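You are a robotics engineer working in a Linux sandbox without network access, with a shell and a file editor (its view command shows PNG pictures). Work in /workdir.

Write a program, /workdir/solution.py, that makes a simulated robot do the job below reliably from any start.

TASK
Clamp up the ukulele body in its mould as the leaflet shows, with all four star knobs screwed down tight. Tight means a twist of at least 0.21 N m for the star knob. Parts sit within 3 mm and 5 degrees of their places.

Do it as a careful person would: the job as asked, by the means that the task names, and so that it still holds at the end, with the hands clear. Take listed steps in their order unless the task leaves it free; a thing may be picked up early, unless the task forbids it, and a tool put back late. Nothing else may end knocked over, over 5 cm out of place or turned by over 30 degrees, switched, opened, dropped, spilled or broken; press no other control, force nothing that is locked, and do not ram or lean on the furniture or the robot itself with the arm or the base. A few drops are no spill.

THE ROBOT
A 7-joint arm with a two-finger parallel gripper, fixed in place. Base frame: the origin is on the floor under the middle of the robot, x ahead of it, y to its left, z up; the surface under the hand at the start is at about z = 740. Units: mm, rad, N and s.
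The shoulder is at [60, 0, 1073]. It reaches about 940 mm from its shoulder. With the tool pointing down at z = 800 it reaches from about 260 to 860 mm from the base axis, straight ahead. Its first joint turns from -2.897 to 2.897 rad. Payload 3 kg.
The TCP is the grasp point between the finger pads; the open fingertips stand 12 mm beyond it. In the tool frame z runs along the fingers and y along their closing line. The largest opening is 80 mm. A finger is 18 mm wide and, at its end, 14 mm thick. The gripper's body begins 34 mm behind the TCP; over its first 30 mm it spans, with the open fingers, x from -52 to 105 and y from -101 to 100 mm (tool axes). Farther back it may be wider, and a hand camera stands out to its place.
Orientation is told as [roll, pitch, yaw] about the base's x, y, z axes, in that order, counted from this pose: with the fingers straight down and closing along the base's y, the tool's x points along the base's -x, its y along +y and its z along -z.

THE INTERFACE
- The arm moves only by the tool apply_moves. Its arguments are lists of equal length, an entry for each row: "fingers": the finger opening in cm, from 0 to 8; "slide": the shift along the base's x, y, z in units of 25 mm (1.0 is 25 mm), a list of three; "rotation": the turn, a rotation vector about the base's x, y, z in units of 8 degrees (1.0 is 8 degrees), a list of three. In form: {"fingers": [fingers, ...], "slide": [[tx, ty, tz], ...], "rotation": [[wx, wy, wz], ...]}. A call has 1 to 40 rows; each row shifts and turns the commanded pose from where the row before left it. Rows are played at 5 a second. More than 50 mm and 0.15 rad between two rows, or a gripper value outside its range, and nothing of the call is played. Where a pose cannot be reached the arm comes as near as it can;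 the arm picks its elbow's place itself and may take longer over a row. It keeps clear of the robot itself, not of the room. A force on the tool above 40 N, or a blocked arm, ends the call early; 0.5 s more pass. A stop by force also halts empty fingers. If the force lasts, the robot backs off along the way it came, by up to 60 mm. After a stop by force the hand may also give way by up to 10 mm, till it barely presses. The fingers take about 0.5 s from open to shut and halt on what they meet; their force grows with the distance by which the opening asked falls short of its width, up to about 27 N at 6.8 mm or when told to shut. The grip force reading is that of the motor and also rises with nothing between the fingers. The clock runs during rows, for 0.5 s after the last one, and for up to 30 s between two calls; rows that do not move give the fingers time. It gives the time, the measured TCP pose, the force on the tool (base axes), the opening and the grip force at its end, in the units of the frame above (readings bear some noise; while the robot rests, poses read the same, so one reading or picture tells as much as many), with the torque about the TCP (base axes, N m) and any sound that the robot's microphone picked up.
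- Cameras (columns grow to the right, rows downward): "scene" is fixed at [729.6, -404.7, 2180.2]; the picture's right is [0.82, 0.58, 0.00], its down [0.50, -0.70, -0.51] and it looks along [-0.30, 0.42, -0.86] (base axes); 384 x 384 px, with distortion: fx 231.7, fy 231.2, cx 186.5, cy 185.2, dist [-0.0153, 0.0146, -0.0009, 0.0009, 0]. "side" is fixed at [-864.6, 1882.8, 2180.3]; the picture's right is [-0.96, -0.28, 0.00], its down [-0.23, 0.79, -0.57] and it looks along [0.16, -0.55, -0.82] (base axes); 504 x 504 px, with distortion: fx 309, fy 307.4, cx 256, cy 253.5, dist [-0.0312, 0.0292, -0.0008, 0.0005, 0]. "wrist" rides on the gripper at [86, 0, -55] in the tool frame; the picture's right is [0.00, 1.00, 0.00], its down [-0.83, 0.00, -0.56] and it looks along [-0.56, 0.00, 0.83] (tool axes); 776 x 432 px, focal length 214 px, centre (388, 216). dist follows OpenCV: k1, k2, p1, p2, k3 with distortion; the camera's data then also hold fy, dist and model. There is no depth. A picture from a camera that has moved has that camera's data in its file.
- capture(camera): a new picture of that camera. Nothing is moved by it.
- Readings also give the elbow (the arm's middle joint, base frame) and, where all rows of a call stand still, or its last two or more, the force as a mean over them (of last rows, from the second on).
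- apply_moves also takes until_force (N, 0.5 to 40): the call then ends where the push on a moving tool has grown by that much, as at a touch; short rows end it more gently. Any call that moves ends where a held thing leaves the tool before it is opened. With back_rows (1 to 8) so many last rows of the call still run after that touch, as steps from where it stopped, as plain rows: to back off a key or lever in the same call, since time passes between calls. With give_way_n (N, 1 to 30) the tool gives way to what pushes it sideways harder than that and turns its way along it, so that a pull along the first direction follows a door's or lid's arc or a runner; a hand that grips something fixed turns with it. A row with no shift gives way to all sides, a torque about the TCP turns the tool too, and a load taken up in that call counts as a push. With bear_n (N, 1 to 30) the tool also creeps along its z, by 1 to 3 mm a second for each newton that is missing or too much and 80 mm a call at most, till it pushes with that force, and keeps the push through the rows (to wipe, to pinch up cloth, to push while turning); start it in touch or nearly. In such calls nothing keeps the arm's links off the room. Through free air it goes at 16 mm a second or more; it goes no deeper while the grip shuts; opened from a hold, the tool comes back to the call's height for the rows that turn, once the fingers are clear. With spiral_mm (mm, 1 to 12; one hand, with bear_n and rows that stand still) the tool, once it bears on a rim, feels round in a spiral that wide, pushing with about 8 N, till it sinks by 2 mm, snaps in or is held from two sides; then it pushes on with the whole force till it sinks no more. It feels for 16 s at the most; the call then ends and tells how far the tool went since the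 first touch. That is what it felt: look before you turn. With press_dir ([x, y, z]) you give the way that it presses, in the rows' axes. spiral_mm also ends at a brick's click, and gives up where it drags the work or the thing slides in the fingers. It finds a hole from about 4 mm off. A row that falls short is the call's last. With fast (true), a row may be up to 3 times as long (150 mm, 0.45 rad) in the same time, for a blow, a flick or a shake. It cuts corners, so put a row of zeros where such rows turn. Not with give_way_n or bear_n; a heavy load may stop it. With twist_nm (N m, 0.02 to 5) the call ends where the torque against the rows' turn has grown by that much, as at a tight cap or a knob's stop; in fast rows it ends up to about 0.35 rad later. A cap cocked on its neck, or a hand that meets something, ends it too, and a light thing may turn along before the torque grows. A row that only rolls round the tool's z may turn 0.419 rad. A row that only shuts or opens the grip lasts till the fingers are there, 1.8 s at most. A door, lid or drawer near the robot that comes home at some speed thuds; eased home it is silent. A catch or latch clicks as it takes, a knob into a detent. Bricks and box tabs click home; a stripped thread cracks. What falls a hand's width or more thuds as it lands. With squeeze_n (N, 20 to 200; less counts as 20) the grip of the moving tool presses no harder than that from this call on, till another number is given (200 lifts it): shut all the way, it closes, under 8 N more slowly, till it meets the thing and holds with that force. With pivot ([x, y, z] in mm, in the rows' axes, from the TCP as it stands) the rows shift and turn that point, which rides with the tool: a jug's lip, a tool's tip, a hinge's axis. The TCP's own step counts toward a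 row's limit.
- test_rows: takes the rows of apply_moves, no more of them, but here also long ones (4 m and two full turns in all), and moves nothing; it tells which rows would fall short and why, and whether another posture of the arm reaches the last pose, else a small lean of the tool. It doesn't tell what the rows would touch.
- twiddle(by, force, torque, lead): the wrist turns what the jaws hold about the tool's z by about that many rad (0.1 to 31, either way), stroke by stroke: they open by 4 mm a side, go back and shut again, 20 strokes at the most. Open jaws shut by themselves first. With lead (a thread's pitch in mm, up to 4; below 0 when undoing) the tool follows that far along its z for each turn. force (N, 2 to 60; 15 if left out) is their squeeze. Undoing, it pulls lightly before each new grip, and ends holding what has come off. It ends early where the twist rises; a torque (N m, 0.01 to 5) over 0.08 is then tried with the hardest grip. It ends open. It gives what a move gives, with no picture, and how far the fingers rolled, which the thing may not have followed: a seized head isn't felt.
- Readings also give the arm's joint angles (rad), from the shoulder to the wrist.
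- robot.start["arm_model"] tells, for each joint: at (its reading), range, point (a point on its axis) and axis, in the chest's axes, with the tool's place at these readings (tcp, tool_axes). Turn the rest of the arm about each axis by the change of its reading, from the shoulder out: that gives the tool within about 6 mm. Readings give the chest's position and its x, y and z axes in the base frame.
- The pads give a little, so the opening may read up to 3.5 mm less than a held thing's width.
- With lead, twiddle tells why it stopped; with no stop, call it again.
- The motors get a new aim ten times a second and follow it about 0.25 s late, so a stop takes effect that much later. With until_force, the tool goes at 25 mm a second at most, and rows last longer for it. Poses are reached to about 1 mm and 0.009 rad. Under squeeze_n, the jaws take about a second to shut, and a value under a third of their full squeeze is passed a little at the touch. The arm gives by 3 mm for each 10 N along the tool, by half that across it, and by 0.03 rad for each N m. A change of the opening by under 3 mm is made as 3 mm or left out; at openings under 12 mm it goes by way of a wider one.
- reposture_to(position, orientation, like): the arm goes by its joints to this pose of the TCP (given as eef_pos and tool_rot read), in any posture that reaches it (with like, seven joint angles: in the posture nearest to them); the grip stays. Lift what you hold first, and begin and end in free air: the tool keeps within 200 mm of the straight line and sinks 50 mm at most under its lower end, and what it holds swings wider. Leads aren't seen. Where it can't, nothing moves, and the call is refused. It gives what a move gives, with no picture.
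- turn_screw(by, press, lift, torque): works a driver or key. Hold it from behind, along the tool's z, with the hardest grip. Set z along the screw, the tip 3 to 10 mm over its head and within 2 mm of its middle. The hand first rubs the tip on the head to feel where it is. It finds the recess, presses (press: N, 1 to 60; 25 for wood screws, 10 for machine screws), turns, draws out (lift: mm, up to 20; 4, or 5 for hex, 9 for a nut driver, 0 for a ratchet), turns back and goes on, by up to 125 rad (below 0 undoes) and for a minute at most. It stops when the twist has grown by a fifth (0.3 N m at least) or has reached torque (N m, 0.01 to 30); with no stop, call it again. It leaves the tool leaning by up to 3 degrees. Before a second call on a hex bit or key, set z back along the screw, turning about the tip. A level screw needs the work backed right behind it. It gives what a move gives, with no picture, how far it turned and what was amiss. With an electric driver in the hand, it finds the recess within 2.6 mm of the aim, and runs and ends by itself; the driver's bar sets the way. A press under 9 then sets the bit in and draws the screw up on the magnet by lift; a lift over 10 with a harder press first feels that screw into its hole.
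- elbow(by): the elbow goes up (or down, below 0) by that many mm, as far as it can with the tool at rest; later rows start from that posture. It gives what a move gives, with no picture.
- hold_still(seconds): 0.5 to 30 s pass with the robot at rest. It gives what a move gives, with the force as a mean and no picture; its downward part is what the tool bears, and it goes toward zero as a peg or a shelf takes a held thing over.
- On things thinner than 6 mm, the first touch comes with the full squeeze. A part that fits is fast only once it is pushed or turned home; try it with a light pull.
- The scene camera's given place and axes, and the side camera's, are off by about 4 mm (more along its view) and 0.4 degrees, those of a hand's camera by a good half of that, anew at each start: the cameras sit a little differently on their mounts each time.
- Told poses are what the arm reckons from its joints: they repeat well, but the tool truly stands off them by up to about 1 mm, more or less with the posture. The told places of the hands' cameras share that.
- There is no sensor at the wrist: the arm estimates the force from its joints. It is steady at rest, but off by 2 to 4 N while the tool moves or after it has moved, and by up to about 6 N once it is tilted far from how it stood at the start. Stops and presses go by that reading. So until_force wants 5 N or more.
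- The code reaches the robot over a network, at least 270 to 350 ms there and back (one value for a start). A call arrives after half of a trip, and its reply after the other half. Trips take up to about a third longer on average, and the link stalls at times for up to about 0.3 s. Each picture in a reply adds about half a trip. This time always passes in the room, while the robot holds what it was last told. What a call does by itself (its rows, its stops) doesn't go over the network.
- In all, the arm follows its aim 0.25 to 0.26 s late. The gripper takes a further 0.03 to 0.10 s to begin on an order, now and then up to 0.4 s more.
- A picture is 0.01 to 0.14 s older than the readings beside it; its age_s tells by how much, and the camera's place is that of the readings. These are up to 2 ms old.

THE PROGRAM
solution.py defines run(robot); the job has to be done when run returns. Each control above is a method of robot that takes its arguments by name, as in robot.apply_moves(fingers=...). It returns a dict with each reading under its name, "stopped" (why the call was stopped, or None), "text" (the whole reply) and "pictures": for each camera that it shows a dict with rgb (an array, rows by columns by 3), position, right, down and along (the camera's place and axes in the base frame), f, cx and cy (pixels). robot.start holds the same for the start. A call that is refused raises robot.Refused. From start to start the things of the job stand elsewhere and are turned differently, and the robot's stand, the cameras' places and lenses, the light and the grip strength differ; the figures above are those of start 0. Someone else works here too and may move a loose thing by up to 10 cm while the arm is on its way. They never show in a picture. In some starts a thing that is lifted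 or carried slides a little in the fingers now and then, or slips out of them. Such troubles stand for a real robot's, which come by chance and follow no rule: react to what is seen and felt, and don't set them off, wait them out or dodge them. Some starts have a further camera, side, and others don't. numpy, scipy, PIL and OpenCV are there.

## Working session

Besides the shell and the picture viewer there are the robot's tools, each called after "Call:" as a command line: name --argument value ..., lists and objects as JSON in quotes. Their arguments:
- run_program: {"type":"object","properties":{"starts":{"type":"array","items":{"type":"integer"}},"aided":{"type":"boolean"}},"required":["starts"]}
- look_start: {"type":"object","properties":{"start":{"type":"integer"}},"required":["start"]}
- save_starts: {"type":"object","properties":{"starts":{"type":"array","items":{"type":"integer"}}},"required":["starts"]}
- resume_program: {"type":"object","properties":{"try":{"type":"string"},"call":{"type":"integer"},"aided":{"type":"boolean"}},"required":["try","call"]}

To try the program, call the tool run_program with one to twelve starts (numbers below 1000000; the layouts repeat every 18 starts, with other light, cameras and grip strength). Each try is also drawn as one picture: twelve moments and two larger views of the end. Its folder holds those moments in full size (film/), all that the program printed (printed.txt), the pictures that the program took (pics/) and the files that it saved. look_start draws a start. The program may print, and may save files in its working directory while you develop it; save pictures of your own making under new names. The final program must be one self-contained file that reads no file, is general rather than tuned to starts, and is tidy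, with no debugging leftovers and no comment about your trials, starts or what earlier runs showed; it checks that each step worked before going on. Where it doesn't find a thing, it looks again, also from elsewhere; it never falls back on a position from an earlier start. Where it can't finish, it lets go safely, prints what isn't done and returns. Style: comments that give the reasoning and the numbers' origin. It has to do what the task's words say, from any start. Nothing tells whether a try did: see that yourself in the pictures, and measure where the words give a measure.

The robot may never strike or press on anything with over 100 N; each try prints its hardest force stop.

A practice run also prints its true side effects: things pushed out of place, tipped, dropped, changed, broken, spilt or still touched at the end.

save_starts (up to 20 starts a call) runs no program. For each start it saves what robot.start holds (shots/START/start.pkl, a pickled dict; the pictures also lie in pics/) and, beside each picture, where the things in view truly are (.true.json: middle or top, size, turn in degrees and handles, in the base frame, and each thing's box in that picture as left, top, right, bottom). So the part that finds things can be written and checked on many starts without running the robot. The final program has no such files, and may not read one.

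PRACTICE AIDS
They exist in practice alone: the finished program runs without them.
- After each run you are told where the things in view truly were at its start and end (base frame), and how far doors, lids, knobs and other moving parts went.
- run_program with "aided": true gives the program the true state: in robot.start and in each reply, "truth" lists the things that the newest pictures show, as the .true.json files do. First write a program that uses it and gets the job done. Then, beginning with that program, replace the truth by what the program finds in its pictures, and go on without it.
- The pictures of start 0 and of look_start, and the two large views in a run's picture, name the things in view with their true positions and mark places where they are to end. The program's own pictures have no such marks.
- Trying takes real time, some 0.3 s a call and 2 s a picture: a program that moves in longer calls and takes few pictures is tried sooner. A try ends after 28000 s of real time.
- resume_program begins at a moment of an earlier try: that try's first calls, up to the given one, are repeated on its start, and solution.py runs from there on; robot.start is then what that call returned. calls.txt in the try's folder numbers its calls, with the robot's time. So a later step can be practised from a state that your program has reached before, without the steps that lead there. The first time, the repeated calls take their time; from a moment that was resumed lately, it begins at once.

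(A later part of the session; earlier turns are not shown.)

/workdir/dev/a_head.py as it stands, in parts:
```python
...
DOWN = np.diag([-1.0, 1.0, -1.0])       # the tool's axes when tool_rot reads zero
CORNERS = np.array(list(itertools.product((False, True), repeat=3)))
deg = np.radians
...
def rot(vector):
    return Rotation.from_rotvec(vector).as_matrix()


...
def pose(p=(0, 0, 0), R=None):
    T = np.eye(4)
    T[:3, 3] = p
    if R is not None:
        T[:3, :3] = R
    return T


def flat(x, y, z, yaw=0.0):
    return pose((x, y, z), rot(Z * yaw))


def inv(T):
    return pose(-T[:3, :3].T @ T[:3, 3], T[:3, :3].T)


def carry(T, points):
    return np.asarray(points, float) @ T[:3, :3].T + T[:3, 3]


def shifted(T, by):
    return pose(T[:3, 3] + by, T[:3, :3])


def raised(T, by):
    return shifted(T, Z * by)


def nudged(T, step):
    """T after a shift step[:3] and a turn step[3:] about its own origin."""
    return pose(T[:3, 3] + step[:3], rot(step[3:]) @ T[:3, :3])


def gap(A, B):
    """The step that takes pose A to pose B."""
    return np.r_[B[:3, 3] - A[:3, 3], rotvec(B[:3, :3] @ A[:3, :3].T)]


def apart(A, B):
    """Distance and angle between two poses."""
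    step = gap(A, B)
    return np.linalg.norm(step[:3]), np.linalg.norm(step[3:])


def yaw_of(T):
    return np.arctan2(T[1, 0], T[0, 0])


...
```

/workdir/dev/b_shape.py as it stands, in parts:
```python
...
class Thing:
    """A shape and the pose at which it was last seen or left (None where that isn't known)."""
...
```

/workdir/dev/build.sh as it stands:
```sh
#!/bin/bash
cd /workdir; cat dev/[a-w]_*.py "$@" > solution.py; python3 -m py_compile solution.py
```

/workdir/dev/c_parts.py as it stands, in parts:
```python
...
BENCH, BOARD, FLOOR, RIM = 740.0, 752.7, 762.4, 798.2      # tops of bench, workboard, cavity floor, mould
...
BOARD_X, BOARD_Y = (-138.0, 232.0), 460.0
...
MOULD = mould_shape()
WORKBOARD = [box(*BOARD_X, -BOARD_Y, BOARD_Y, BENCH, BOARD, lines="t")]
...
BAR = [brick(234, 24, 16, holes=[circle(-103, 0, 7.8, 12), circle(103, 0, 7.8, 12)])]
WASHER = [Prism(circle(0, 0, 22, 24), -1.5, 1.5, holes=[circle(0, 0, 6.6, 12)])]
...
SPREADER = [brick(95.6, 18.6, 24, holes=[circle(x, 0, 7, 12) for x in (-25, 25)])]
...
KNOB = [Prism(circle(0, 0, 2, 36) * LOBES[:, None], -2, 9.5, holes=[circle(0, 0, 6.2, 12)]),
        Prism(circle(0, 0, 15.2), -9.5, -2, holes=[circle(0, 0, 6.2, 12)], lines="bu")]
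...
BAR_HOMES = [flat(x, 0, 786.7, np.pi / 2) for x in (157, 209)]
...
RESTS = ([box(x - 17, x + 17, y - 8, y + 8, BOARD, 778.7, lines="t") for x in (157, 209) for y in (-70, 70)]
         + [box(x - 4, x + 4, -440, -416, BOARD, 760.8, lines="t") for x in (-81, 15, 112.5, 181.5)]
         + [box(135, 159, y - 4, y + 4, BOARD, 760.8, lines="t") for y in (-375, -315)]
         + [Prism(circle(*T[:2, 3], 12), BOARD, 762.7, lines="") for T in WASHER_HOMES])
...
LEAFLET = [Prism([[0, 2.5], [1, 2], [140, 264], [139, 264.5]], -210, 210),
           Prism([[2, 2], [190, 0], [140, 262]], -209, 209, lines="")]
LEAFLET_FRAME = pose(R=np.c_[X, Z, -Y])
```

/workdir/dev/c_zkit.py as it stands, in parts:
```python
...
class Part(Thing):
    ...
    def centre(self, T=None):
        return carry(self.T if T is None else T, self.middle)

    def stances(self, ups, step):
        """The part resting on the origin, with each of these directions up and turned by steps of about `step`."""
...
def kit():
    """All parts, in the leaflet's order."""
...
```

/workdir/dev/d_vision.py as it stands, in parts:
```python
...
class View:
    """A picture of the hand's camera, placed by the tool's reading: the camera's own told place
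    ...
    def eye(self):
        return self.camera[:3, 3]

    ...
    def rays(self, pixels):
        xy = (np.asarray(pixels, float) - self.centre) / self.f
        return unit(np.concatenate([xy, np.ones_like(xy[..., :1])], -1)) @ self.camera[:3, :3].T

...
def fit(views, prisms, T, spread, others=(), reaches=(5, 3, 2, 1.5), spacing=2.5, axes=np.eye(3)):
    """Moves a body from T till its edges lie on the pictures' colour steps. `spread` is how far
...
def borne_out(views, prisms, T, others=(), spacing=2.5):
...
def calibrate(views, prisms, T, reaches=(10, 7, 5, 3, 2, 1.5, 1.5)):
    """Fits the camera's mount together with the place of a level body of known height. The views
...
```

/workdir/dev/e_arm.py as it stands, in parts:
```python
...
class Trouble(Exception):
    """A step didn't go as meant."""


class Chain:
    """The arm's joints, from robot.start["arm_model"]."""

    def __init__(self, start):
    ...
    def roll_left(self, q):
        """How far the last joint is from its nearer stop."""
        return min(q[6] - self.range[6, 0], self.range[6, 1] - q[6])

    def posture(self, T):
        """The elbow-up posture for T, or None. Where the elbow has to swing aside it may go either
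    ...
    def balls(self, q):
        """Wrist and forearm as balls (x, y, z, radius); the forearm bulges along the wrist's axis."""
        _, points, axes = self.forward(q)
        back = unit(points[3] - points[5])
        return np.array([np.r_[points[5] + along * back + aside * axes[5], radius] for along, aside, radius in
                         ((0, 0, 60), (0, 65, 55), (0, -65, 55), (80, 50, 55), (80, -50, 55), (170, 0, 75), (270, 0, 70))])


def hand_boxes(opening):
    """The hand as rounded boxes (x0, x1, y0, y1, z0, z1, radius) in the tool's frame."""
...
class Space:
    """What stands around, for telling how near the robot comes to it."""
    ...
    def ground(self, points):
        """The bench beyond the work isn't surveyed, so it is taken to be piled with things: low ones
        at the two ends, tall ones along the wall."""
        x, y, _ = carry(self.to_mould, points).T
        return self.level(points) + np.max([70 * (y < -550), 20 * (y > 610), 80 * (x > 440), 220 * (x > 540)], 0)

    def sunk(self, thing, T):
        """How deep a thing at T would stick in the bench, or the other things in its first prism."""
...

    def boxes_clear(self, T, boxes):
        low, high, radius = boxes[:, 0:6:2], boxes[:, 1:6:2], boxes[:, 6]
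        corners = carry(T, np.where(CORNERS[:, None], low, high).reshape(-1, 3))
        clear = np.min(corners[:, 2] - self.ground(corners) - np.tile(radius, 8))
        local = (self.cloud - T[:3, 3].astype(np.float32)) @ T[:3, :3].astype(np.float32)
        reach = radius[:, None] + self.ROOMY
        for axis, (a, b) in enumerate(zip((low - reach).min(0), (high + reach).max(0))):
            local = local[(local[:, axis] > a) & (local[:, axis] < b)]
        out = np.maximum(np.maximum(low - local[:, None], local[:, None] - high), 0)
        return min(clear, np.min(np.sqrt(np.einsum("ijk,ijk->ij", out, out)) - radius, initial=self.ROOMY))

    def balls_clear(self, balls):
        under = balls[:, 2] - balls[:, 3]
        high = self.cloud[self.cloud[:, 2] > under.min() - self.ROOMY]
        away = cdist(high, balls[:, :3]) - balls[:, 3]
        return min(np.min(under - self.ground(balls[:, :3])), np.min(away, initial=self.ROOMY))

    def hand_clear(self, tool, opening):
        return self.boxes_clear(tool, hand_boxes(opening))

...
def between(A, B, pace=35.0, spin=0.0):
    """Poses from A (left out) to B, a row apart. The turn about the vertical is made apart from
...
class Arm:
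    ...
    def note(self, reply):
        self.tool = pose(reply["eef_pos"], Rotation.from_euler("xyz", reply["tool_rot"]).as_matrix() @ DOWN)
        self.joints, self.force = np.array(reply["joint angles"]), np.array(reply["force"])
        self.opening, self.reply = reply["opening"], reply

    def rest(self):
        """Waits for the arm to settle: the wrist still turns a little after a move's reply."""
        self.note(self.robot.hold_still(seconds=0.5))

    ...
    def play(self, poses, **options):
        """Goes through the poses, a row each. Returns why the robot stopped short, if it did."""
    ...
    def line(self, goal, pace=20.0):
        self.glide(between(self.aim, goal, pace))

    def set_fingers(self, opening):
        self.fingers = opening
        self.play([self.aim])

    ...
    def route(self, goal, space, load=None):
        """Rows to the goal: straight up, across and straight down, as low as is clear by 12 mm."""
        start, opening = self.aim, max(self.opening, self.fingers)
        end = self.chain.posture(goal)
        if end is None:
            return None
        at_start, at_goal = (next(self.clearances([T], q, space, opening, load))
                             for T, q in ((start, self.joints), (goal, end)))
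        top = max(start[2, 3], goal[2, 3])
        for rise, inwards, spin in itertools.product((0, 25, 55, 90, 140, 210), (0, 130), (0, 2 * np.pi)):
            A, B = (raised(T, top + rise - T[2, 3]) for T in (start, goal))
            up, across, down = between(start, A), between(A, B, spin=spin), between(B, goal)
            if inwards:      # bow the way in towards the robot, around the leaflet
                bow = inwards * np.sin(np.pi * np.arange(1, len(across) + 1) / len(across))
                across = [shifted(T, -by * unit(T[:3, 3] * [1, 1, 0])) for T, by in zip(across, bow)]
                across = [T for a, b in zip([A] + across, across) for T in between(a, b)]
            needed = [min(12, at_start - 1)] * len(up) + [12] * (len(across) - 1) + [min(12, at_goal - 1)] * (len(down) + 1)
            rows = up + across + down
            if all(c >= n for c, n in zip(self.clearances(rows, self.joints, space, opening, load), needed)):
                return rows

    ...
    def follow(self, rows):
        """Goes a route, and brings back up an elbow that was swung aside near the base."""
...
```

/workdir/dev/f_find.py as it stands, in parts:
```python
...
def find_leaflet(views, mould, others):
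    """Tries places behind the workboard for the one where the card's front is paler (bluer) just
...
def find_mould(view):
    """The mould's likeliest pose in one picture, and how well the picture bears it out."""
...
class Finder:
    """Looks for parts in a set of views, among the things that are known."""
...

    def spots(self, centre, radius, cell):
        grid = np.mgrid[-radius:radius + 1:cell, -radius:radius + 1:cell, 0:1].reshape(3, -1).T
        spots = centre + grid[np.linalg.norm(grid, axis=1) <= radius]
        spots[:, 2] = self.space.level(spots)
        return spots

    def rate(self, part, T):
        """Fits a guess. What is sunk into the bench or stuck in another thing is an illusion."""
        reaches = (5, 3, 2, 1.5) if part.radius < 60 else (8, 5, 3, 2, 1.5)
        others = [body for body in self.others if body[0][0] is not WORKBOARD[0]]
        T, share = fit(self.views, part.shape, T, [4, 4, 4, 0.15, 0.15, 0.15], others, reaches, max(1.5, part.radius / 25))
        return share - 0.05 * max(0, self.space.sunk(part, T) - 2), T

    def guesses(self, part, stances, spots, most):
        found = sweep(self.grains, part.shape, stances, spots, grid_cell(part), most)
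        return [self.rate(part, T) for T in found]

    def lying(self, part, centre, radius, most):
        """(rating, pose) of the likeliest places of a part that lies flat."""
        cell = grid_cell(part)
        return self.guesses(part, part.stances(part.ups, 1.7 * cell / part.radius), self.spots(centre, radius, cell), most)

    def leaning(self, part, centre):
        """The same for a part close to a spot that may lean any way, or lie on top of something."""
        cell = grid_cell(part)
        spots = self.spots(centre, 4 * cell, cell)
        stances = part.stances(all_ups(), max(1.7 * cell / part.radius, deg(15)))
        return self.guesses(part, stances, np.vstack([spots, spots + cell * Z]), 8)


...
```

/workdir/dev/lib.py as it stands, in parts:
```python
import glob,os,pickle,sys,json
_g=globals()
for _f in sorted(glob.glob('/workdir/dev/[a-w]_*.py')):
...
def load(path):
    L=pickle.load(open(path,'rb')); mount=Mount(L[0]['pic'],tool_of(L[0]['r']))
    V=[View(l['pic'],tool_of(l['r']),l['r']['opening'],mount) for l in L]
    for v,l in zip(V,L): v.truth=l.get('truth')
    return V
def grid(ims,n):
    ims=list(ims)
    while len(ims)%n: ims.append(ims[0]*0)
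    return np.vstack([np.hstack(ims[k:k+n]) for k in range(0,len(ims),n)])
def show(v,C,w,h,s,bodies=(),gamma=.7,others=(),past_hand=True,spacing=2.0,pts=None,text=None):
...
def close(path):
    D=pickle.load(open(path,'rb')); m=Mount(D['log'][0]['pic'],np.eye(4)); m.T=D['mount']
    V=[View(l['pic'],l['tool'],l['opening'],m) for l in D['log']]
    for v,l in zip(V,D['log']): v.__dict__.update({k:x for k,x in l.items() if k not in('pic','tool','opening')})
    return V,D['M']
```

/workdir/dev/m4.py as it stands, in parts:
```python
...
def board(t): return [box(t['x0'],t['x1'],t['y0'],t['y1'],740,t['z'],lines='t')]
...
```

```bash
cd /workdir; cat > dev/f_plan.py <<'EOF'
# ----------------------------------------------------------------------------
# Planning how a part gets to its seat
# ----------------------------------------------------------------------------
def backed(tool, by):
    return shifted(tool, -by * tool[:3, 2])


class Move:
    """Takes a part, seen as lying at `start`, with a grip and brings it to `end`."""

    def __init__(self, cost, grip, start, end):
        self.cost, self.grip, self.start, self.end = cost, grip, start, end


class Planner:
    """A part that lies badly is first set down on a free spot and taken anew: leaning the hand one way
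    to take it and the other way to set it down turns it over by up to a right angle."""
    HOVER = 50.0      # the hand closes in on a part from this far

    def __init__(self, chain, space, part, seat, spot):
        self.chain, self.space, self.part, self.seat = chain, space, part, seat
        self.staged = [shifted(T, spot) for T in part.stances(part.ups, deg(30))]
        self.onward = {}

    @staticmethod
    def slant_cost(tools):
        """Beyond 57 degrees, or 40 about its own x, the hand's body would be on the bench."""
        down, rolled = -tools[..., 2, 2], np.abs(tools[..., 2, 1])
        return np.where((down > 0.54) & (rolled < 0.65), 2 * (1 - down) + 2 * rolled, np.inf)

    def room_cost(self, tool, opening):
        """Grows as the hand nears things and the elbow straightens; infinite where it won't do."""
        clear = self.space.hand_clear(tool, opening)
        q = self.chain.posture(tool) if clear > 0.8 else None
        if q is None or self.chain.posture(backed(tool, self.HOVER)) is None:
            return np.inf
        clear = min([clear, self.space.balls_clear(self.chain.balls(q)) - 5]
                    + [self.space.hand_clear(backed(tool, by), opening) for by in (12, 28, self.HOVER)])
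        return 3 / clear + 0.3 / max(q[3] - 0.3, 0.1) + 0.1 / self.chain.roll_left(q) if clear > 0.8 else np.inf

    def easiest(self, poses, costs, grip, opening):
        """The cheapest of the first three poses of the part at which the hand can be with this grip."""
        found = []
        for k in np.argsort(costs):
            if np.isinf(costs[k]) or len(found) == 3:
                break
            cost = costs[k] + self.room_cost(poses[k] @ grip.T, opening)
            found += [(cost, poses[k])] if cost < np.inf else []
        return min(found, key=lambda f: f[0], default=(np.inf, None))

    def way(self, T, stops, enough=10):
        """The first move of a way from T to the seat with that many stops, or None."""
        ends = [(self.seat, 0.0)]
        if stops:
            if stops not in self.onward:
                self.onward[stops] = [(S, self.way(S, stops - 1, 2)) for S in self.staged]
            ends = [(S, move.cost) for S, move in self.onward[stops] if move]
            if not ends:
                return None
        twins = self.part.twins
        starts, later = T @ twins, np.repeat([cost for _, cost in ends], len(twins))
        ends = np.vstack([S @ twins for S, _ in ends])
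        options = []
        for grip in self.part.holds if stops else self.part.grips:
            taking, leaving = self.slant_cost(starts @ grip.T), self.slant_cost(ends @ grip.T) + later
            options.append((grip.cost + taking.min() + leaving.min(), grip, taking, leaving))
        found = []
        for least, grip, taking, leaving in sorted(options, key=lambda option: option[0]):
            if np.isinf(least) or len(found) == enough:
                break
            # The bench alone rules out most grips, and is quickly tested.
            leaving = np.where(self.space.over_ground(ends @ grip.T, hand_boxes(grip.after)) > 0.8, leaving, np.inf)
            cost, start = self.easiest(starts, taking, grip, grip.before) if leaving.min() < np.inf else (np.inf, None)
            more, end = self.easiest(ends, leaving, grip, grip.after) if start is not None else (np.inf, None)
            found += [Move(grip.cost + cost + more, grip, start, end)] if end is not None else []
        return min(found, key=lambda move: move.cost, default=None)


EOF
python3 - <<'EOF'
p='/workdir/dev/e_arm.py'; s=open(p).read()
old=s[s.index('    def boxes_clear'):s.index('        local = (self.cloud - T')]
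new='''    def over_ground(self, poses, boxes):
        """How far the boxes stay above the ground, for each of these poses."""
        corners = np.where(CORNERS[:, None], boxes[:, 0:6:2], boxes[:, 1:6:2]).reshape(-1, 3)
        points = (corners @ poses[:, :3, :3].transpose(0, 2, 1) + poses[:, None, :3, 3]).reshape(-1, 3)
        return np.min((points[:, 2] - self.ground(points)).reshape(len(poses), -1) - np.tile(boxes[:, 6], 8), 1)

    def boxes_clear(self, T, boxes):
        low, high, radius = boxes[:, 0:6:2], boxes[:, 1:6:2], boxes[:, 6]
        clear = self.over_ground(T[None], boxes)[0]
        if clear < 0:
            return clear
'''
s=s.replace(old,new)
old=s[s.index("        for rise, inwards, spin in"):s.index("            A, B = (raised(T, top")]
s=s.replace(old,"""        for least, rise, inwards, spin in itertools.product((6, 0.5), (0, 25, 55, 90, 140, 210), (0, 130), (0, 2 * np.pi)):
""")
s=s.replace("""            needed = [min(12, at_start - 1)] * len(up) + [12] * (len(across) - 1) + [min(12, at_goal - 1)] * (len(down) + 1)
""","""            needed = ([min(least, at_start - 1)] * len(up) + [12] * (len(across) - 1)
                      + [min(least, at_goal - 1)] * (len(down) + 1))
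""")
open(p,'w').write(s)
EOF
cat > dev/g_cell.py <<'EOF'
# ----------------------------------------------------------------------------
# The workplace: where things are, and looking at them
# ----------------------------------------------------------------------------
class Workplace:
    SURE = 0.72      # a true pose has over 0.8 of its edges borne out, a false one seldom over 0.7

    def __init__(self, robot):
        self.arm = Arm(robot)
        self.mould = Thing("mould", MOULD)
        self.board = Thing("workboard", WORKBOARD + RESTS)
        self.leaflet = Thing("leaflet", LEAFLET)
        self.parts = kit()
        self.load = None      # the part in the hand

    def things(self, without=()):
        return [t for t in [self.mould, self.board, self.leaflet] + self.parts
                if t.T is not None and t is not self.load and t not in without]

    def space(self, *without):
        return Space(self.mould.T, self.things(without))

    def screens(self, view, thing):
        """The bodies that may hide a thing in a view."""
        bodies = [(t.shape, t.T) for t in self.things([thing, self.board])]
        if self.load not in (None, thing):
            bodies.append((self.load.shape, view.tool @ self.load.held))
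        return bodies

    def travel(self, goal):
        self.arm.travel(goal, self.space(), self.load)

    def look_at(self, spot, distance, turn=0.0, pitch=0.3):
        """A picture of a spot, with the camera facing `turn` away from the arm's own direction or
        as near to that as the arm can; None if it can't. At a pitch of 0.6 the camera looks straight down."""
        outwards = np.arctan2(spot[1], spot[0] - self.arm.chain.shoulder[0])
        space = self.space()
        for further, less, aside in itertools.product((1, 1.4, 2), (0, 0.3, 0.6), (0, -0.5, 0.5, -1)):
            R = rot(Z * (outwards + turn + aside * np.copysign(1, turn))) @ rot(Y * (pitch - less)) @ DOWN
            camera = pose(R=R) @ self.arm.mount.T
            goal = pose(spot - camera[:3, 3] - further * distance * camera[:3, 2], R)
            # The hand stays above any part that may stand there unseen.
            roomy = goal[2, 3] > BOARD + 85 and space.hand_clear(goal, 80) > 12
            rows = roomy and self.arm.route(goal, space, self.load)
            if rows:
                self.arm.follow(rows)
                return self.arm.look()

    def spot_mould(self):
        """Finds the mould roughly: in the first picture, else from high up on an arc over the bench."""
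        arm, view = self.arm, self.arm.first_view
        for bearing in (0, 0.7, -0.7, 1.4, -1.4, None):
            T, share = find_mould(view)
            if share > self.SURE:
                return T
            if bearing is not None:
                arm.line(raised(arm.aim, max(0, 1130 - arm.aim[2, 3])))
                arm.line(flat(0, 0, 1130, bearing) @ pose((470, 0, 0), rot(Y * 0.25) @ DOWN), 35)
                view = arm.look()
        raise Trouble("the mould isn't to be seen")

    def survey(self):
        """Finds the mould and the leaflet, and calibrates the camera on the mould."""
        self.mould.T = self.board.T = self.spot_mould()
        # Till the leaflet is seen, it is taken to stand right behind the workboard.
        self.leaflet.T = self.mould.T @ flat(BOARD_X[1], 0, BENCH) @ LEAFLET_FRAME
        views = []
        for x, y, z, yaw, pitch in ((70, 0, 1010, 0, 0), (20, 0, 930, 0, 0.45), (0, 0, 930, 1.57, 0), (0, 0, 930, 2.8, 0),
                                    (0, 0, 930, -1.4, 0), (0, 0, 930, 0, -0.15)):
            goal = self.mould.T @ pose((x, y, z), rot(Z * yaw) @ rot(Y * pitch) @ DOWN)
            if self.arm.chain.posture(goal) is not None:
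                self.travel(goal)
                views.append(self.arm.look())
        self.mould.T = self.board.T = M = calibrate(views, MOULD, self.mould.T)
        say('mould', M[:3, 3], np.degrees(yaw_of(M)), borne_out(views, MOULD, M))  #DBG
        if borne_out(views, MOULD, M) < self.SURE:
            raise Trouble("the mould doesn't look as it should")
        # Parts with a rest are expected on it; each is looked at before it is taken.
        for part in self.parts:
            part.T = None if part.home is None else M @ part.home
        found = find_leaflet([views[0], views[-1]], M, [(BAR, M @ place) for place in BAR_HOMES])
        self.leaflet.T = self.leaflet.T if found is None else found

    def take_stock(self):
        """Finds the loose parts. They are laid out in the leaflet's order, the blocks and the spreader
        near the braces and the knobs near the washers, so that is where the search begins."""
        knobs = [part for part in self.parts if part.shape is KNOB]
        others = [part for part in self.parts if part.home is None and part not in knobs]
        for parts, centres in ((others, [(220, -210), (220, -350)]), (knobs, [(-70, 420), (140, 440)])):
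            self.search(parts, [carry(self.mould.T, (x, y, BOARD)) for x, y in centres], 135)
        self.hunt([part for part in self.parts if part.T is None])

    def hunt(self, parts, near=None):
        """Looks for parts around a spot, then ever farther from it over all the bench that is in reach."""
        spots = carry(self.mould.T, [(x, y, BOARD) for x in (-60, 100, 260) for y in range(-480, 481, 160)])
        if near is not None:
            spots = [near, near] + sorted(spots, key=lambda spot: np.linalg.norm(spot - near))
        for k, spot in enumerate(spots):
            if all(part.T is not None for part in parts):
                return
            self.search(parts, [spot], 125, twist=0.6 * (k % 2))
        missing = [part.name for part in parts if part.T is None]
        if missing:
            raise Missing(f"can't find the {missing[0]}")

    def search(self, parts, centres, radius, twist=0.0):
        """Gives a place to those of the parts that are seen within a radius of the centres."""
        self.arm.fingers = 80
        looks = ((0, 0.3), (0.9, 0.2), (-0.9, 0.2)) if len(centres) == 1 else ((0.5, 0.3), (-0.5, 0.1))
        views = [self.look_at(centre, 210, turn + twist, pitch) for centre in centres for turn, pitch in looks]
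        views = [view for view in views if view]
        for leaning in (False, True):
            missing = [part for part in parts if part.T is None]
            if not views or not missing:
                return
            finder, found = Finder(views, self.things(), self.space()), []
            for part in {id(part.shape): part for part in missing}.values():
                count = sum(other.shape is part.shape for other in missing)
                guesses = finder.lying(part, centres, radius, 4 + 4 * count)
                if leaning:      # a poor guess still marks the place of something unexplained
                    guesses += [guess for _, T in guesses[:count + 1] for guess in finder.leaning(part, part.centre(T))]
                found += [(rating, T, part.shape) for rating, T in guesses if rating > (self.SURE if leaning else 0.8)]
                say('guesses', part.name, leaning, np.array(sorted([g[0] for g in guesses])[::-1][:count + 3]))  #DBG
            for rating, T, shape in sorted(found, key=lambda guess: -guess[0]):
                part = next((part for part in missing if part.shape is shape and part.T is None), None)
                if part and self.vacant(part, T):
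                    part.T = self.settled(part, T)
                    say('found', part.name, rating, self.tell(part))  #DBG

    def vacant(self, part, T):
        centres = [other.centre() for other in self.parts if other.T is not None and other.radius < 60]
        return self.space(part).sunk(part, T) < 5 and all(np.linalg.norm(part.centre(T) - c) > 12 for c in centres)

    def settled(self, part, T):
        """Pictures tell height and slant least well: a part that nearly lies flat does so exactly."""
        ups = np.array([twin[:3, :3] @ up for twin in part.twins for up in part.ups]) @ T[:3, :3].T
        up = ups[ups[:, 2].argmax()]
        level = nudged(T, np.r_[0, 0, 0, np.cross(up, Z)])
        points = carry(level, part.skin)
        above = np.min(points[:, 2] - self.space().level(points))
        return raised(level, -above) if up[2] > np.cos(deg(4.5)) and abs(above) < 3 else T

    def free_spot(self, part):
        """A place on the workboard with room all round, easy to reach: where the sides stood, if it is clear."""
        spots = carry(self.mould.T, [(x, y, BOARD) for x in range(-80, 81, 20) for y in range(-350, -219, 20)])
        cloud = self.space(part).cloud
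        room = cdist(spots[:, :2], cloud[cloud[:, 2] > BOARD + 2, :2]).min(1)
        reach = np.linalg.norm((spots - self.arm.chain.shoulder)[:, :2], axis=1)
        return spots[np.argmax(np.minimum(room, 120) - 0.2 * np.abs(reach - 500))]

    def tell(self, part):  #DBG
        T = inv(self.mould.T) @ part.T  #DBG
        return f"at {part.centre(T).round(1)} up {T[2, :3].round(2)} x {T[:3, 0].round(2)}"  #DBG


EOF
python3 - <<'EOF'
p='/workdir/dev/f_find.py'; s=open(p).read()
old=s[s.index('    def spots(self'):s.index('    def rate(self')]
new='''    def spots(self, centres, radius, cell):
        """Places on the bench, a cell apart, within a radius of the centres."""
        xy = np.array(centres)[:, :2]
        (x0, y0), (x1, y1) = xy.min(0) - radius, xy.max(0) + radius + 1
        spots = np.mgrid[x0:x1:cell, y0:y1:cell, 0:1].reshape(3, -1).T
        spots = spots[cdist(spots[:, :2], xy).min(1) <= radius]
        return spots + self.space.level(spots)[:, None] * Z

'''
s=s.replace(old,new)
s=s.replace("return [self.rate(part, T) for T in found]","return sorted((self.rate(part, T) for T in found), key=lambda guess: -guess[0])")
s=s.replace("def lying(self, part, centre, radius, most)","def lying(self, part, centres, radius, most)").replace("self.spots(centre, radius, cell), most)","self.spots(centres, radius, cell), most)").replace("self.spots(centre, 4 * cell, cell)","self.spots([centre], 4 * cell, cell)")
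open(p,'w').write(s)
p='/workdir/dev/e_arm.py'; s=open(p).read()
s=s.replace('''    """A step didn't go as meant."""
''','''    """A step didn't go as meant."""


class Missing(Trouble):
    """A part is nowhere to be seen, or can't be taken where it is; trying again won't help."""
''')
open(p,'w').write(s)
EOF
cat > dev/h_job.py <<'EOF'
# ----------------------------------------------------------------------------
# The job
# ----------------------------------------------------------------------------
class Job(Workplace):
    def refit(self, part, view, spread=(3, 3, 1, 0.02, 0.02, 0.05)):
        T, share = fit([view], part.shape, part.T, spread, self.screens(view, part), spacing=max(1.2, part.radius / 40),
                       reaches=(7, 5, 3, 2, 1.5))
        say('  refit', part.name, gap(part.T, T) * DEG, share)  #DBG
        part.T = T
        return share

    def plan(self, part):
        planner = Planner(self.arm.chain, self.space(part), part, self.mould.T @ part.seat, self.free_spot(part))
        for stops in range(4):
            move = planner.way(part.T, stops)
            if move:
                say('plan', part.name, 'stops', stops, 'cost', move.cost, 'grip', move.grip.T[:3, 3], move.grip.T[:3, 1], 'tilt', np.degrees(np.arccos(-np.array([(move.start @ move.grip.T)[2, 2], (move.end @ move.grip.T)[2, 2]]).clip(-1, 1))))  #DBG
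                return move, stops == 0
        raise Missing(f"can't get a grip on the {part.name}")

    def take(self, part, move):
        arm, grip = self.arm, move.grip
        part.T, arm.fingers = move.start, grip.before
        self.travel(backed(part.T @ grip.T, Planner.HOVER))
        if self.refit(part, arm.look()) < 0.62:
            near, part.T = part.centre(), None
            self.hunt([part], near)
            return False
        if apart(move.start, part.T)[0] > 5:
            return False
        goal = part.T @ grip.T
        arm.line(backed(goal, 14))
        stop = arm.play(between(arm.aim, goal, 4), until_force=7)
        arm.set_fingers(0)
        say('  gripped', stop, arm.opening, arm.force, gap(goal, arm.tool) * DEG)  #DBG
        if stop or not -3.5 < arm.opening - grip.width < 3:
            arm.set_fingers(grip.before)
            arm.line(backed(arm.aim, 40))
            return False
        part.held, self.load = inv(grip.T), part
        arm.line(raised(arm.aim, 30), 10)
        return True

    def see_load(self, view):
        part, tool = self.load, view.tool
        T, share = fit([view], part.shape, tool @ part.held, (2, 0.4, 2, 0.02, 0.06, 0.02), self.screens(view, part),
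                       reaches=(6, 4, 2.5, 1.5), spacing=1.5, axes=tool[:3, :3])
        say('  held', gap(part.held, inv(tool) @ T) * DEG, share, self.arm.opening)  #DBG
        part.held = inv(tool) @ T

    def see_mould(self, view):
        T, share = fit([view], MOULD, self.mould.T, (1.5, 1.5, 1, 0.003, 0.003, 0.005), self.screens(view, self.mould),
                       reaches=(3, 2, 1.5), spacing=3)
        say('  mould', gap(self.mould.T, T) * DEG, share)  #DBG
        return T

    def let_go(self, grip):
        arm, part = self.arm, self.load
        part.T, self.load = arm.tool @ part.held, None
        arm.set_fingers(grip.after)
        arm.line(backed(arm.aim, 45))

    def set_down(self, part, move):
        arm = self.arm
        self.travel(raised(move.end, 25) @ inv(part.held))
        self.see_load(arm.look())
        goal = raised(move.end, 0.3) @ inv(part.held)
        arm.line(raised(goal, 6))
        stop = arm.play(between(arm.aim, goal, 2.5), until_force=7)
        say('  set down', stop, arm.force, gap(goal, arm.tool) * DEG)  #DBG
        self.let_go(move.grip)
        part.T = self.settled(part, part.T)

    def seat(self, part, move):
        arm = self.arm
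        seat = inv(self.mould.T) @ move.end
        aside = -24 * Y if part.shape is SPREADER else 0 * Y
        self.travel(raised(self.mould.T @ shifted(seat, aside), part.over) @ inv(part.held))
        view = arm.look()
        self.see_load(view)
        M = self.see_mould(view)
        goal = M @ seat @ inv(part.held)
        if part.shape is SPREADER:
            arm.line(shifted(raised(goal, 36), M[:3, :3] @ aside))
            say('  slide', arm.play(between(arm.aim, raised(goal, 36), 3), until_force=8), arm.force)
        arm.line(raised(goal, part.depth + 3))
        err = lambda h: (np.kron(np.eye(2), M[:3, :3].T) @ gap(raised(goal, h), arm.tool)) * DEG
        for h in (part.depth - 4, 0.3 if part.shape is not WASHER else 3):
            stop = arm.play(between(arm.aim, raised(goal, h), 2.5), until_force=7)
            say('  down', h, stop and stop[:40], arm.force, err(h))
            if stop and err(0)[2] > 2 and part.shape is not KNOB:
                self.see_load(arm.look())
                r = arm.play([arm.aim] * 2, bear_n=8, spiral_mm=3)
                arm.aim = arm.tool
                say('  spiral', r, arm.force, err(0), arm.reply['text'][:300])
            if part.shape is KNOB:
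                break
        self.see_load(arm.look())
        if part.shape is KNOB:
            for k in range(4):
                r = arm.robot.twiddle(by=25, force=20, torque=0.3, lead=1.0)
                arm.note(r); arm.aim = arm.tool; arm.fingers = arm.opening
                say(r['text'][:400], err(0), r['stopped'])
                if r['stopped']: break
        self.let_go(move.grip)
        self.refit(part, arm.look(), (2, 2, 3, 0.05, 0.05, 0.03))
        say('==', part.name, gap(seat, inv(M) @ part.T) * DEG)
        part.done = True

    def install(self, part):
        for _ in range(8):
            move, last = self.plan(part)
            if self.take(part, move):
                (self.seat if last else self.set_down)(part, move)
            if part.done:
                return
        raise Missing(f"the {part.name} won't go in")


EOF
cat > dev/x4.py <<'EOF'
import pickle, time, traceback
LOG=[]; OUT=open('log.txt','w'); DEG=np.array([1,1,1,57.3,57.3,57.3]); CALLS=[0]; T0=time.time()
np.set_printoptions(precision=2,suppress=True,linewidth=200)
def say(*a):
    print(f'[{len(LOG)} c{CALLS[0]} {time.time()-T0:.0f}s]',*[round(float(x),2) if isinstance(x,(float,np.floating)) else x for x in a],file=OUT,flush=True)
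class Counted:
    def __init__(s,r): s._r=r; s.start=r.start; s.Refused=r.Refused
    def __getattr__(s,n):
        f=getattr(s._r,n)
        def g(**k): CALLS[0]+=1; return f(**k)
        return g
def logged(w):
    arm=w.arm
    def look():
        arm.rest(); r=arm.robot.capture(camera='wrist'); v=View(r['pictures']['wrist'],arm.tool,arm.opening,arm.mount)
        LOG.append(dict(pic=r['pictures']['wrist'],tool=arm.tool,opening=arm.opening,truth=r.get('truth'),q=arm.joints,parts=[(p.T,p.held if p is w.load else None) for p in w.parts],leaflet=w.leaflet.T)); return v
    arm.look=look
def run(robot):
    cv2.setNumThreads(1)
    w=Job(Counted(robot)); logged(w)
    try:
        w.survey(); w.take_stock()
        for p in w.parts: w.install(p)
    except Exception: say(traceback.format_exc()); print(traceback.format_exc()[-300:])
    finally:
        pickle.dump(dict(log=LOG,M=w.mould.T,mount=w.arm.mount.T),open('close.pkl','wb'))
EOF
sed -i 's/^_g=globals()/_g=globals(); say=print; import numpy as np; DEG=np.array([1,1,1,57.3,57.3,57.3])/' dev/lib.py
dev/build.sh dev/x4.py; df -h /workdir | tail -1
```

```text
/dev/vda        252G  2.3G   79G   3% /
```

Call:
run_program --starts '[12,6]'

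```text
start 12: the program ran to its end; ended at 158 s after 52 calls; force stops 0; side effects: none; picture: runs/017_start12/film.png
truly, at the start (base frame, mm): bent side middle [427.0, -372.0, 778.0], turned -180.0 degrees; bent side middle [427.0, -257.0, 778.0], turned -180.0 degrees; neck block middle [590.0, -294.0, 778.0], turned -102.0 degrees; tail block middle [680.0, -428.0, 765.0], turned -90.0 degrees; waist spreader middle [658.0, -340.0, 765.0], turned 27.0 degrees; medium brace middle [575.0, -458.0, 766.0], turned -90.0 degrees; short brace middle [575.0, -375.0, 766.0], turned 0.0 degrees; long brace middle [395.0, -458.0, 766.0], turned -90.0 degrees; soundboard middle [460.0, 238.0, 768.0], turned 0.0 degrees; clamp bar middle [585.0, -30.0, 787.0], turned 0.0 degrees; clamp bar middle [637.0, -30.0, 787.0], turned 0.0 degrees; thick washer middle [440.0, 352.0, 764.0], turned -90.0 degrees; thick washer middle [510.0, 352.0, 764.0], turned -90.0 degrees; thick washer middle [580.0, 352.0, 764.0], turned -90.0 degrees; star knob middle [459.0, 392.0, 762.0], turned -88.0 degrees; star knob middle [348.0, 411.0, 762.0], turned -100.0 degrees
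truly, at the end (base frame, mm): bent side middle [465.0, -380.0, 783.0], turned -156.0 degrees; bent side middle [427.0, -257.0, 778.0], turned -180.0 degrees; neck block middle [590.0, -294.0, 778.0], turned -102.0 degrees; tail block middle [680.0, -428.0, 765.0], turned -90.0 degrees; waist spreader middle [658.0, -340.0, 765.0], turned 27.0 degrees; medium brace middle [575.0, -458.0, 766.0], turned -90.0 degrees; short brace middle [575.0, -375.0, 766.0], turned 0.0 degrees; long brace middle [395.0, -458.0, 766.0], turned -90.0 degrees; soundboard middle [460.0, 238.0, 768.0], turned 0.0 degrees; clamp bar middle [585.0, -30.0, 787.0], turned 0.0 degrees; clamp bar middle [637.0, -30.0, 787.0], turned 0.0 degrees; star knob middle [459.0, 392.0, 762.0], turned -88.0 degrees; star knob middle [348.0, 411.0, 762.0], turned -100.0 degrees; star knob middle [551.0, 452.0, 749.0], turned -11.0 degrees; body mould middle [428.0, -30.0, 800.0], turned -90.0 degrees; mould workboard middle [475.0, -30.0, 759.0], turned -90.0 degrees
e "solution.py", line 981, in follow
    self.glide(rows)
    ~~~~~~~~~~^^^^^^
  File "solution.py", line 932, in glide
    raise Trouble(stopped or "the arm didn't get where it was sent")
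<run_path>.Trouble: stopped in row 4: the held thing left the tool; the commanded pose is now the measured one

start 6: the program ran to its end; ended at 228 s after 83 calls; force stops 0; side effects: none; picture: runs/017_start6/film.png
truly, at the start (base frame, mm): bent side middle [671.0, 145.0, 778.0], turned -135.0 degrees; bent side middle [590.0, 226.0, 778.0], turned -135.0 degrees; neck block middle [716.0, 423.0, 778.0], turned 55.0 degrees; tail block middle [826.0, 341.0, 765.0], turned -140.0 degrees; waist spreader middle [773.0, 332.0, 765.0], turned 29.0 degrees; medium brace middle [837.0, 189.0, 766.0], turned -45.0 degrees; short brace middle [778.0, 247.0, 766.0], turned 45.0 degrees; long brace middle [709.0, 62.0, 766.0], turned -45.0 degrees; soundboard middle [263.0, 600.0, 768.0], turned 45.0 degrees; clamp bar middle [541.0, 499.0, 787.0], turned 45.0 degrees; clamp bar middle [578.0, 535.0, 787.0], turned 45.0 degrees; thick washer middle [119.0, 617.0, 764.0], turned -45.0 degrees; thick washer middle [168.0, 666.0, 764.0], turned -45.0 degrees; thick washer middle [218.0, 716.0, 764.0], turned -45.0 degrees; thick washer middle [267.0, 765.0, 764.0], turned -45.0 degrees; star knob middle [40.0, 674.0, 749.0], turned -159.0 degrees
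truly, at the end (base frame, mm): bent side middle [459.0, 416.0, 787.0], turned -47.0 degrees; bent side middle [404.0, 358.0, 806.0], turned -45.0 degrees; neck block middle [716.0, 423.0, 778.0], turned 55.0 degrees; tail block middle [826.0, 341.0, 765.0], turned -140.0 degrees; waist spreader middle [773.0, 332.0, 765.0], turned 29.0 degrees; medium brace middle [837.0, 189.0, 766.0], turned -45.0 degrees; short brace middle [778.0, 247.0, 766.0], turned 45.0 degrees; long brace middle [709.0, 62.0, 766.0], turned -45.0 degrees; soundboard middle [263.0, 600.0, 768.0], turned 45.0 degrees; clamp bar middle [541.0, 498.0, 787.0], turned 45.0 degrees; clamp bar middle [578.0, 535.0, 787.0], turned 45.0 degrees; thick washer middle [119.0, 617.0, 764.0], turned -45.0 degrees; thick washer middle [168.0, 666.0, 764.0], turned -45.0 degrees; thick washer middle [218.0, 716.0, 764.0], turned -45.0 degrees; thick washer middle [267.0, 765.0, 764.0], turned -45.0 degrees; star knob middle [40.0, 674.0, 749.0], turned -159.0 degrees

                      ~~~~~~~~~^^^
  File "solution.py", line 1419, in install
    move, last = self.plan(part)
                 ~~~~~~~~~^^^^^^
  File "solution.py", line 1326, in plan
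    raise Missing(f"can't get a grip on the {part.name}")
<run_path>.Missing: can't get a grip on the neck block
```

```bash
cd /workdir; for s in 12 6; do echo "--- $s"; grep -v '^  *File\|^  *\^\|^    ' runs/017_start$s/log.txt | cut -c1-330; done
```

```text
--- 12
[6 c19 18s] mould [428.04 -30.     0.  ] 0.32 0.96
[10 c31 43s] guesses neck block False [ 0.91  0.63 -0.05 -0.29]
[10 c31 54s] guesses tail block False [0.86 0.27 0.26 0.23]
[10 c31 74s] guesses waist spreader False [0.94 0.57 0.4  0.4 ]
[10 c31 74s] found waist spreader 0.94 at [ 228.1 -311.6  764.7] up [ 0. -0.  1.] x [-0.46  0.89  0.  ]
[10 c31 74s] found neck block 0.91 at [ 160.1 -265.5  777.2] up [-0. -0.  1.] x [-0.98  0.22 -0.  ]
[10 c31 74s] found tail block 0.86 at [ 250.3 -399.7  764.5] up [0. 0. 1.] x [ 1. -0.  0.]
[14 c44 104s] guesses star knob False [0.91 0.9  0.88 0.85 0.68 0.59 0.54]
[14 c44 104s] found star knob 0.91 at [125.5 481.2 749.5] up [0. 0. 1.] x [0.66 0.75 0.  ]
[14 c44 104s] found star knob 0.9 at [-134.8  477.5  749.5] up [0. 0. 1.] x [0.71 0.7  0.  ]
[14 c44 104s] found star knob 0.88 at [-77.8 440.6 762.2] up [0. 0. 1.] x [0.94 0.34 0.  ]
[14 c44 104s] found star knob 0.85 at [ 33.3 421.4 762.2] up [0. 0. 1.] x [0.85 0.53 0.  ]
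[14 c44 104s] plan bent side stops 0 cost 1.38 grip [70.81 20.5  26.5 ] [-0.86  0.51 -0.  ] tilt [0. 0.]
[15 c47 110s]   refit bent side [-1.97 -0.45  0.36 -0.15 -0.1   0.03] 0.9
[15 c50 111s]   gripped None 1.8 [-1.   1.4  0.2] [ 0.66  0.07 -0.09 -0.2  -0.16  0.09]
[15 c52 113s] Traceback (most recent call last):
<run_path>.Trouble: stopped in row 4: the held thing left the tool; the commanded pose is now the measured one

--- 6
[6 c18 18s] mould [429.7  387.67  -0.  ] 45.02 0.97
[10 c30 43s] guesses neck block False [ 0.94  0.01 -0.09 -0.16]
[10 c30 54s] guesses tail block False [0.95 0.49 0.38 0.25]
[10 c30 73s] guesses waist spreader False [0.98 0.58 0.45 0.28]
[10 c30 73s] found waist spreader 0.98 at [ 203.2 -281.9  764.7] up [-0. -0.  1.] x [ 0.28  0.96 -0.  ]
[10 c30 73s] found tail block 0.95 at [ 247.1 -313.   764.5] up [-0.  0.  1.] x [ 0.07  1.   -0.  ]
[10 c30 73s] found neck block 0.94 at [ 227.1 -176.9  777.2] up [-0.  0.  1.] x [-0.17  0.99 -0.  ]
[14 c42 101s] guesses star knob False [0.93 0.87 0.86 0.53 0.5  0.5  0.5 ]
[14 c42 101s] found star knob 0.93 at [ 46.6 432.3 762.2] up [ 0. -0.  1.] x [ 0.87 -0.5   0.  ]
[14 c42 101s] found star knob 0.87 at [-14.3 476.1 749.5] up [ 0. -0.  1.] x [0.99 0.14 0.  ]
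[14 c42 101s] found star knob 0.86 at [-73.6 478.2 749.5] up [ 0. -0.  1.] x [ 0.91 -0.42  0.  ]
[14 c42 128s] guesses star knob True [0.91 0.91 0.9  0.53]
[14 c42 128s] found star knob 0.91 at [207.7 315.1 762.2] up [ 0. -0.  1.] x [ 0.96 -0.29  0.  ]
[14 c42 128s] plan bent side stops 0 cost 1.48 grip [70.81 20.5  26.5 ] [-0.86  0.51 -0.  ] tilt [0. 0.]
[15 c45 135s]   refit bent side [ 0.18  0.13  0.07  0.09 -0.13  0.  ] 0.92
[15 c48 136s]   gripped None 2.0 [ 0.4 -0.7 -0.9] [ 0.39  0.25 -0.06  0.26 -0.31 -0.06]
[16 c52 141s]   held [-0.7   0.63 -0.43 -0.25 -0.3   0.61] 0.6 2.0
[16 c52 142s]   mould [-1.27 -0.27  0.03 -0.    0.09  0.06] 0.98
[16 c54 143s]   down 31.8 None [-0.4 -1.7  0.2] [-0.46 -0.15 -0.37  0.11 -0.15  0.19]
[16 c55 146s]   down 0.3 None [-0.2  0.2  1.7] [ 0.46  0.48  0.83 -0.1   0.05  0.14]
[17 c57 148s]   held [ 0.02  0.36 -1.38 -0.98  1.73  0.06] 0.56 2.0
[18 c61 150s]   refit bent side [ 0.36 -0.71 -2.8   1.92 -0.48 -0.05] 0.9
[18 c61 150s] == bent side [-0.13 -0.34 -0.29  0.    0.01  0.01]
[18 c61 150s] plan bent side stops 0 cost 1.41 grip [-70.81  20.5   26.5 ] [-0.86 -0.51  0.  ] tilt [0. 0.]
[19 c64 152s]   refit bent side [-0.2   0.07  0.29 -0.03 -0.04 -0.05] 0.91
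[19 c67 153s]   gripped None 2.0 [-0.1 -0.7 -0.2] [-0.13  0.31 -0.33 -0.11  0.19 -0.31]
[20 c71 158s]   held [-0.23 -0.01 -0.16 -0.02 -0.26 -0.31] 0.95 2.0
[20 c71 158s]   mould [-1.28  0.08 -0.03  0.01  0.1   0.  ] 0.97
[20 c73 161s]   down 31.8 None [-0.5 -0.5  0. ] [-0.14 -0.37 -0.35  0.25 -0.11  0.13]
[20 c74 164s]   down 0.3 stopped in row 10: the force on the tool [-0.6 -1.  -1. ] [ 0.06  0.43 11.45 -0.46 -0.26  0.53]
[21 c76 166s]   held [ 0.81 -0.02 -0.38  0.09  0.46  0.02] 0.35 2.2
[21 c77 174s]   spiral stopped in row 2: it sank and bears again, or is held from two sides; the commanded pose is now the measured one [-2.2 -0.4  1.3] [ 0.34 -0.28 10.85  0.24 -0.31  0.25] t: 220.4
eef_pos: [365.6, 352.3, 824.4]
tool_rot: [-0.007, 0.002, 2.894]
force: [-2.2, -0.4, 1.3]
mean force: [-1.4, -1.02, 6.48]
torque: [0.28, 0.07, 0.06]
opening: 2.2
gripper_force: 25.1
joint angles: [0.822, 0.255, 0.031, 2.513, -0.017, 0.367, -2.026]
elbow: [166.9, 118.9, 1358.0]
joints allow a
[22 c79 176s]   held [ 0.25 -0.37  0.06 -0.3   0.21 -0.26] 0.34 2.2
[23 c83 179s]   refit bent side [-0.64 -1.17 -2.91 -0.63  1.66 -0.28] 0.35
[23 c83 179s] == bent side [ 0.4  -0.78  8.68  0.35  1.05  0.32]
[23 c83 182s] Traceback (most recent call last):
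<run_path>.Missing: can't get a grip on the neck block
```

```bash
cd /workdir; cat > dev/v1.py <<'EOF'
# usage: v1.py run idx[,idx..] [scale] [parts]  -> v/a.png ; whole pictures with the believed parts drawn
exec(open('/workdir/dev/lib.py').read())
V,M=close(f'/workdir/runs/{sys.argv[1]}/close.pkl'); K=kit(); s=float(sys.argv[3]) if len(sys.argv)>3 else 1
which=list(map(int,sys.argv[4].split(','))) if len(sys.argv)>4 else []
ims=[]
for i in map(int,sys.argv[2].split(',')):
    v=V[i-1]; B=[(K[k].shape,T if H is None else v.tool@H) for k,(T,H) in enumerate(v.parts) if k in which and T is not None]
    c=v.eye+100*v.rays(np.array([388,200.]))
    w,h=(776,400) if s<=1 else (776,480)
    ims.append(show(v,c,w,h,s,B,text=i,gamma=.8,spacing=3))
cv2.imwrite('/workdir/v/a.png',grid(ims,2) if len(ims)>1 else ims[0])
EOF
python3 dev/v1.py 017_start6 16,17,20,21,22,23 1.3
```

```text
(no output)
```

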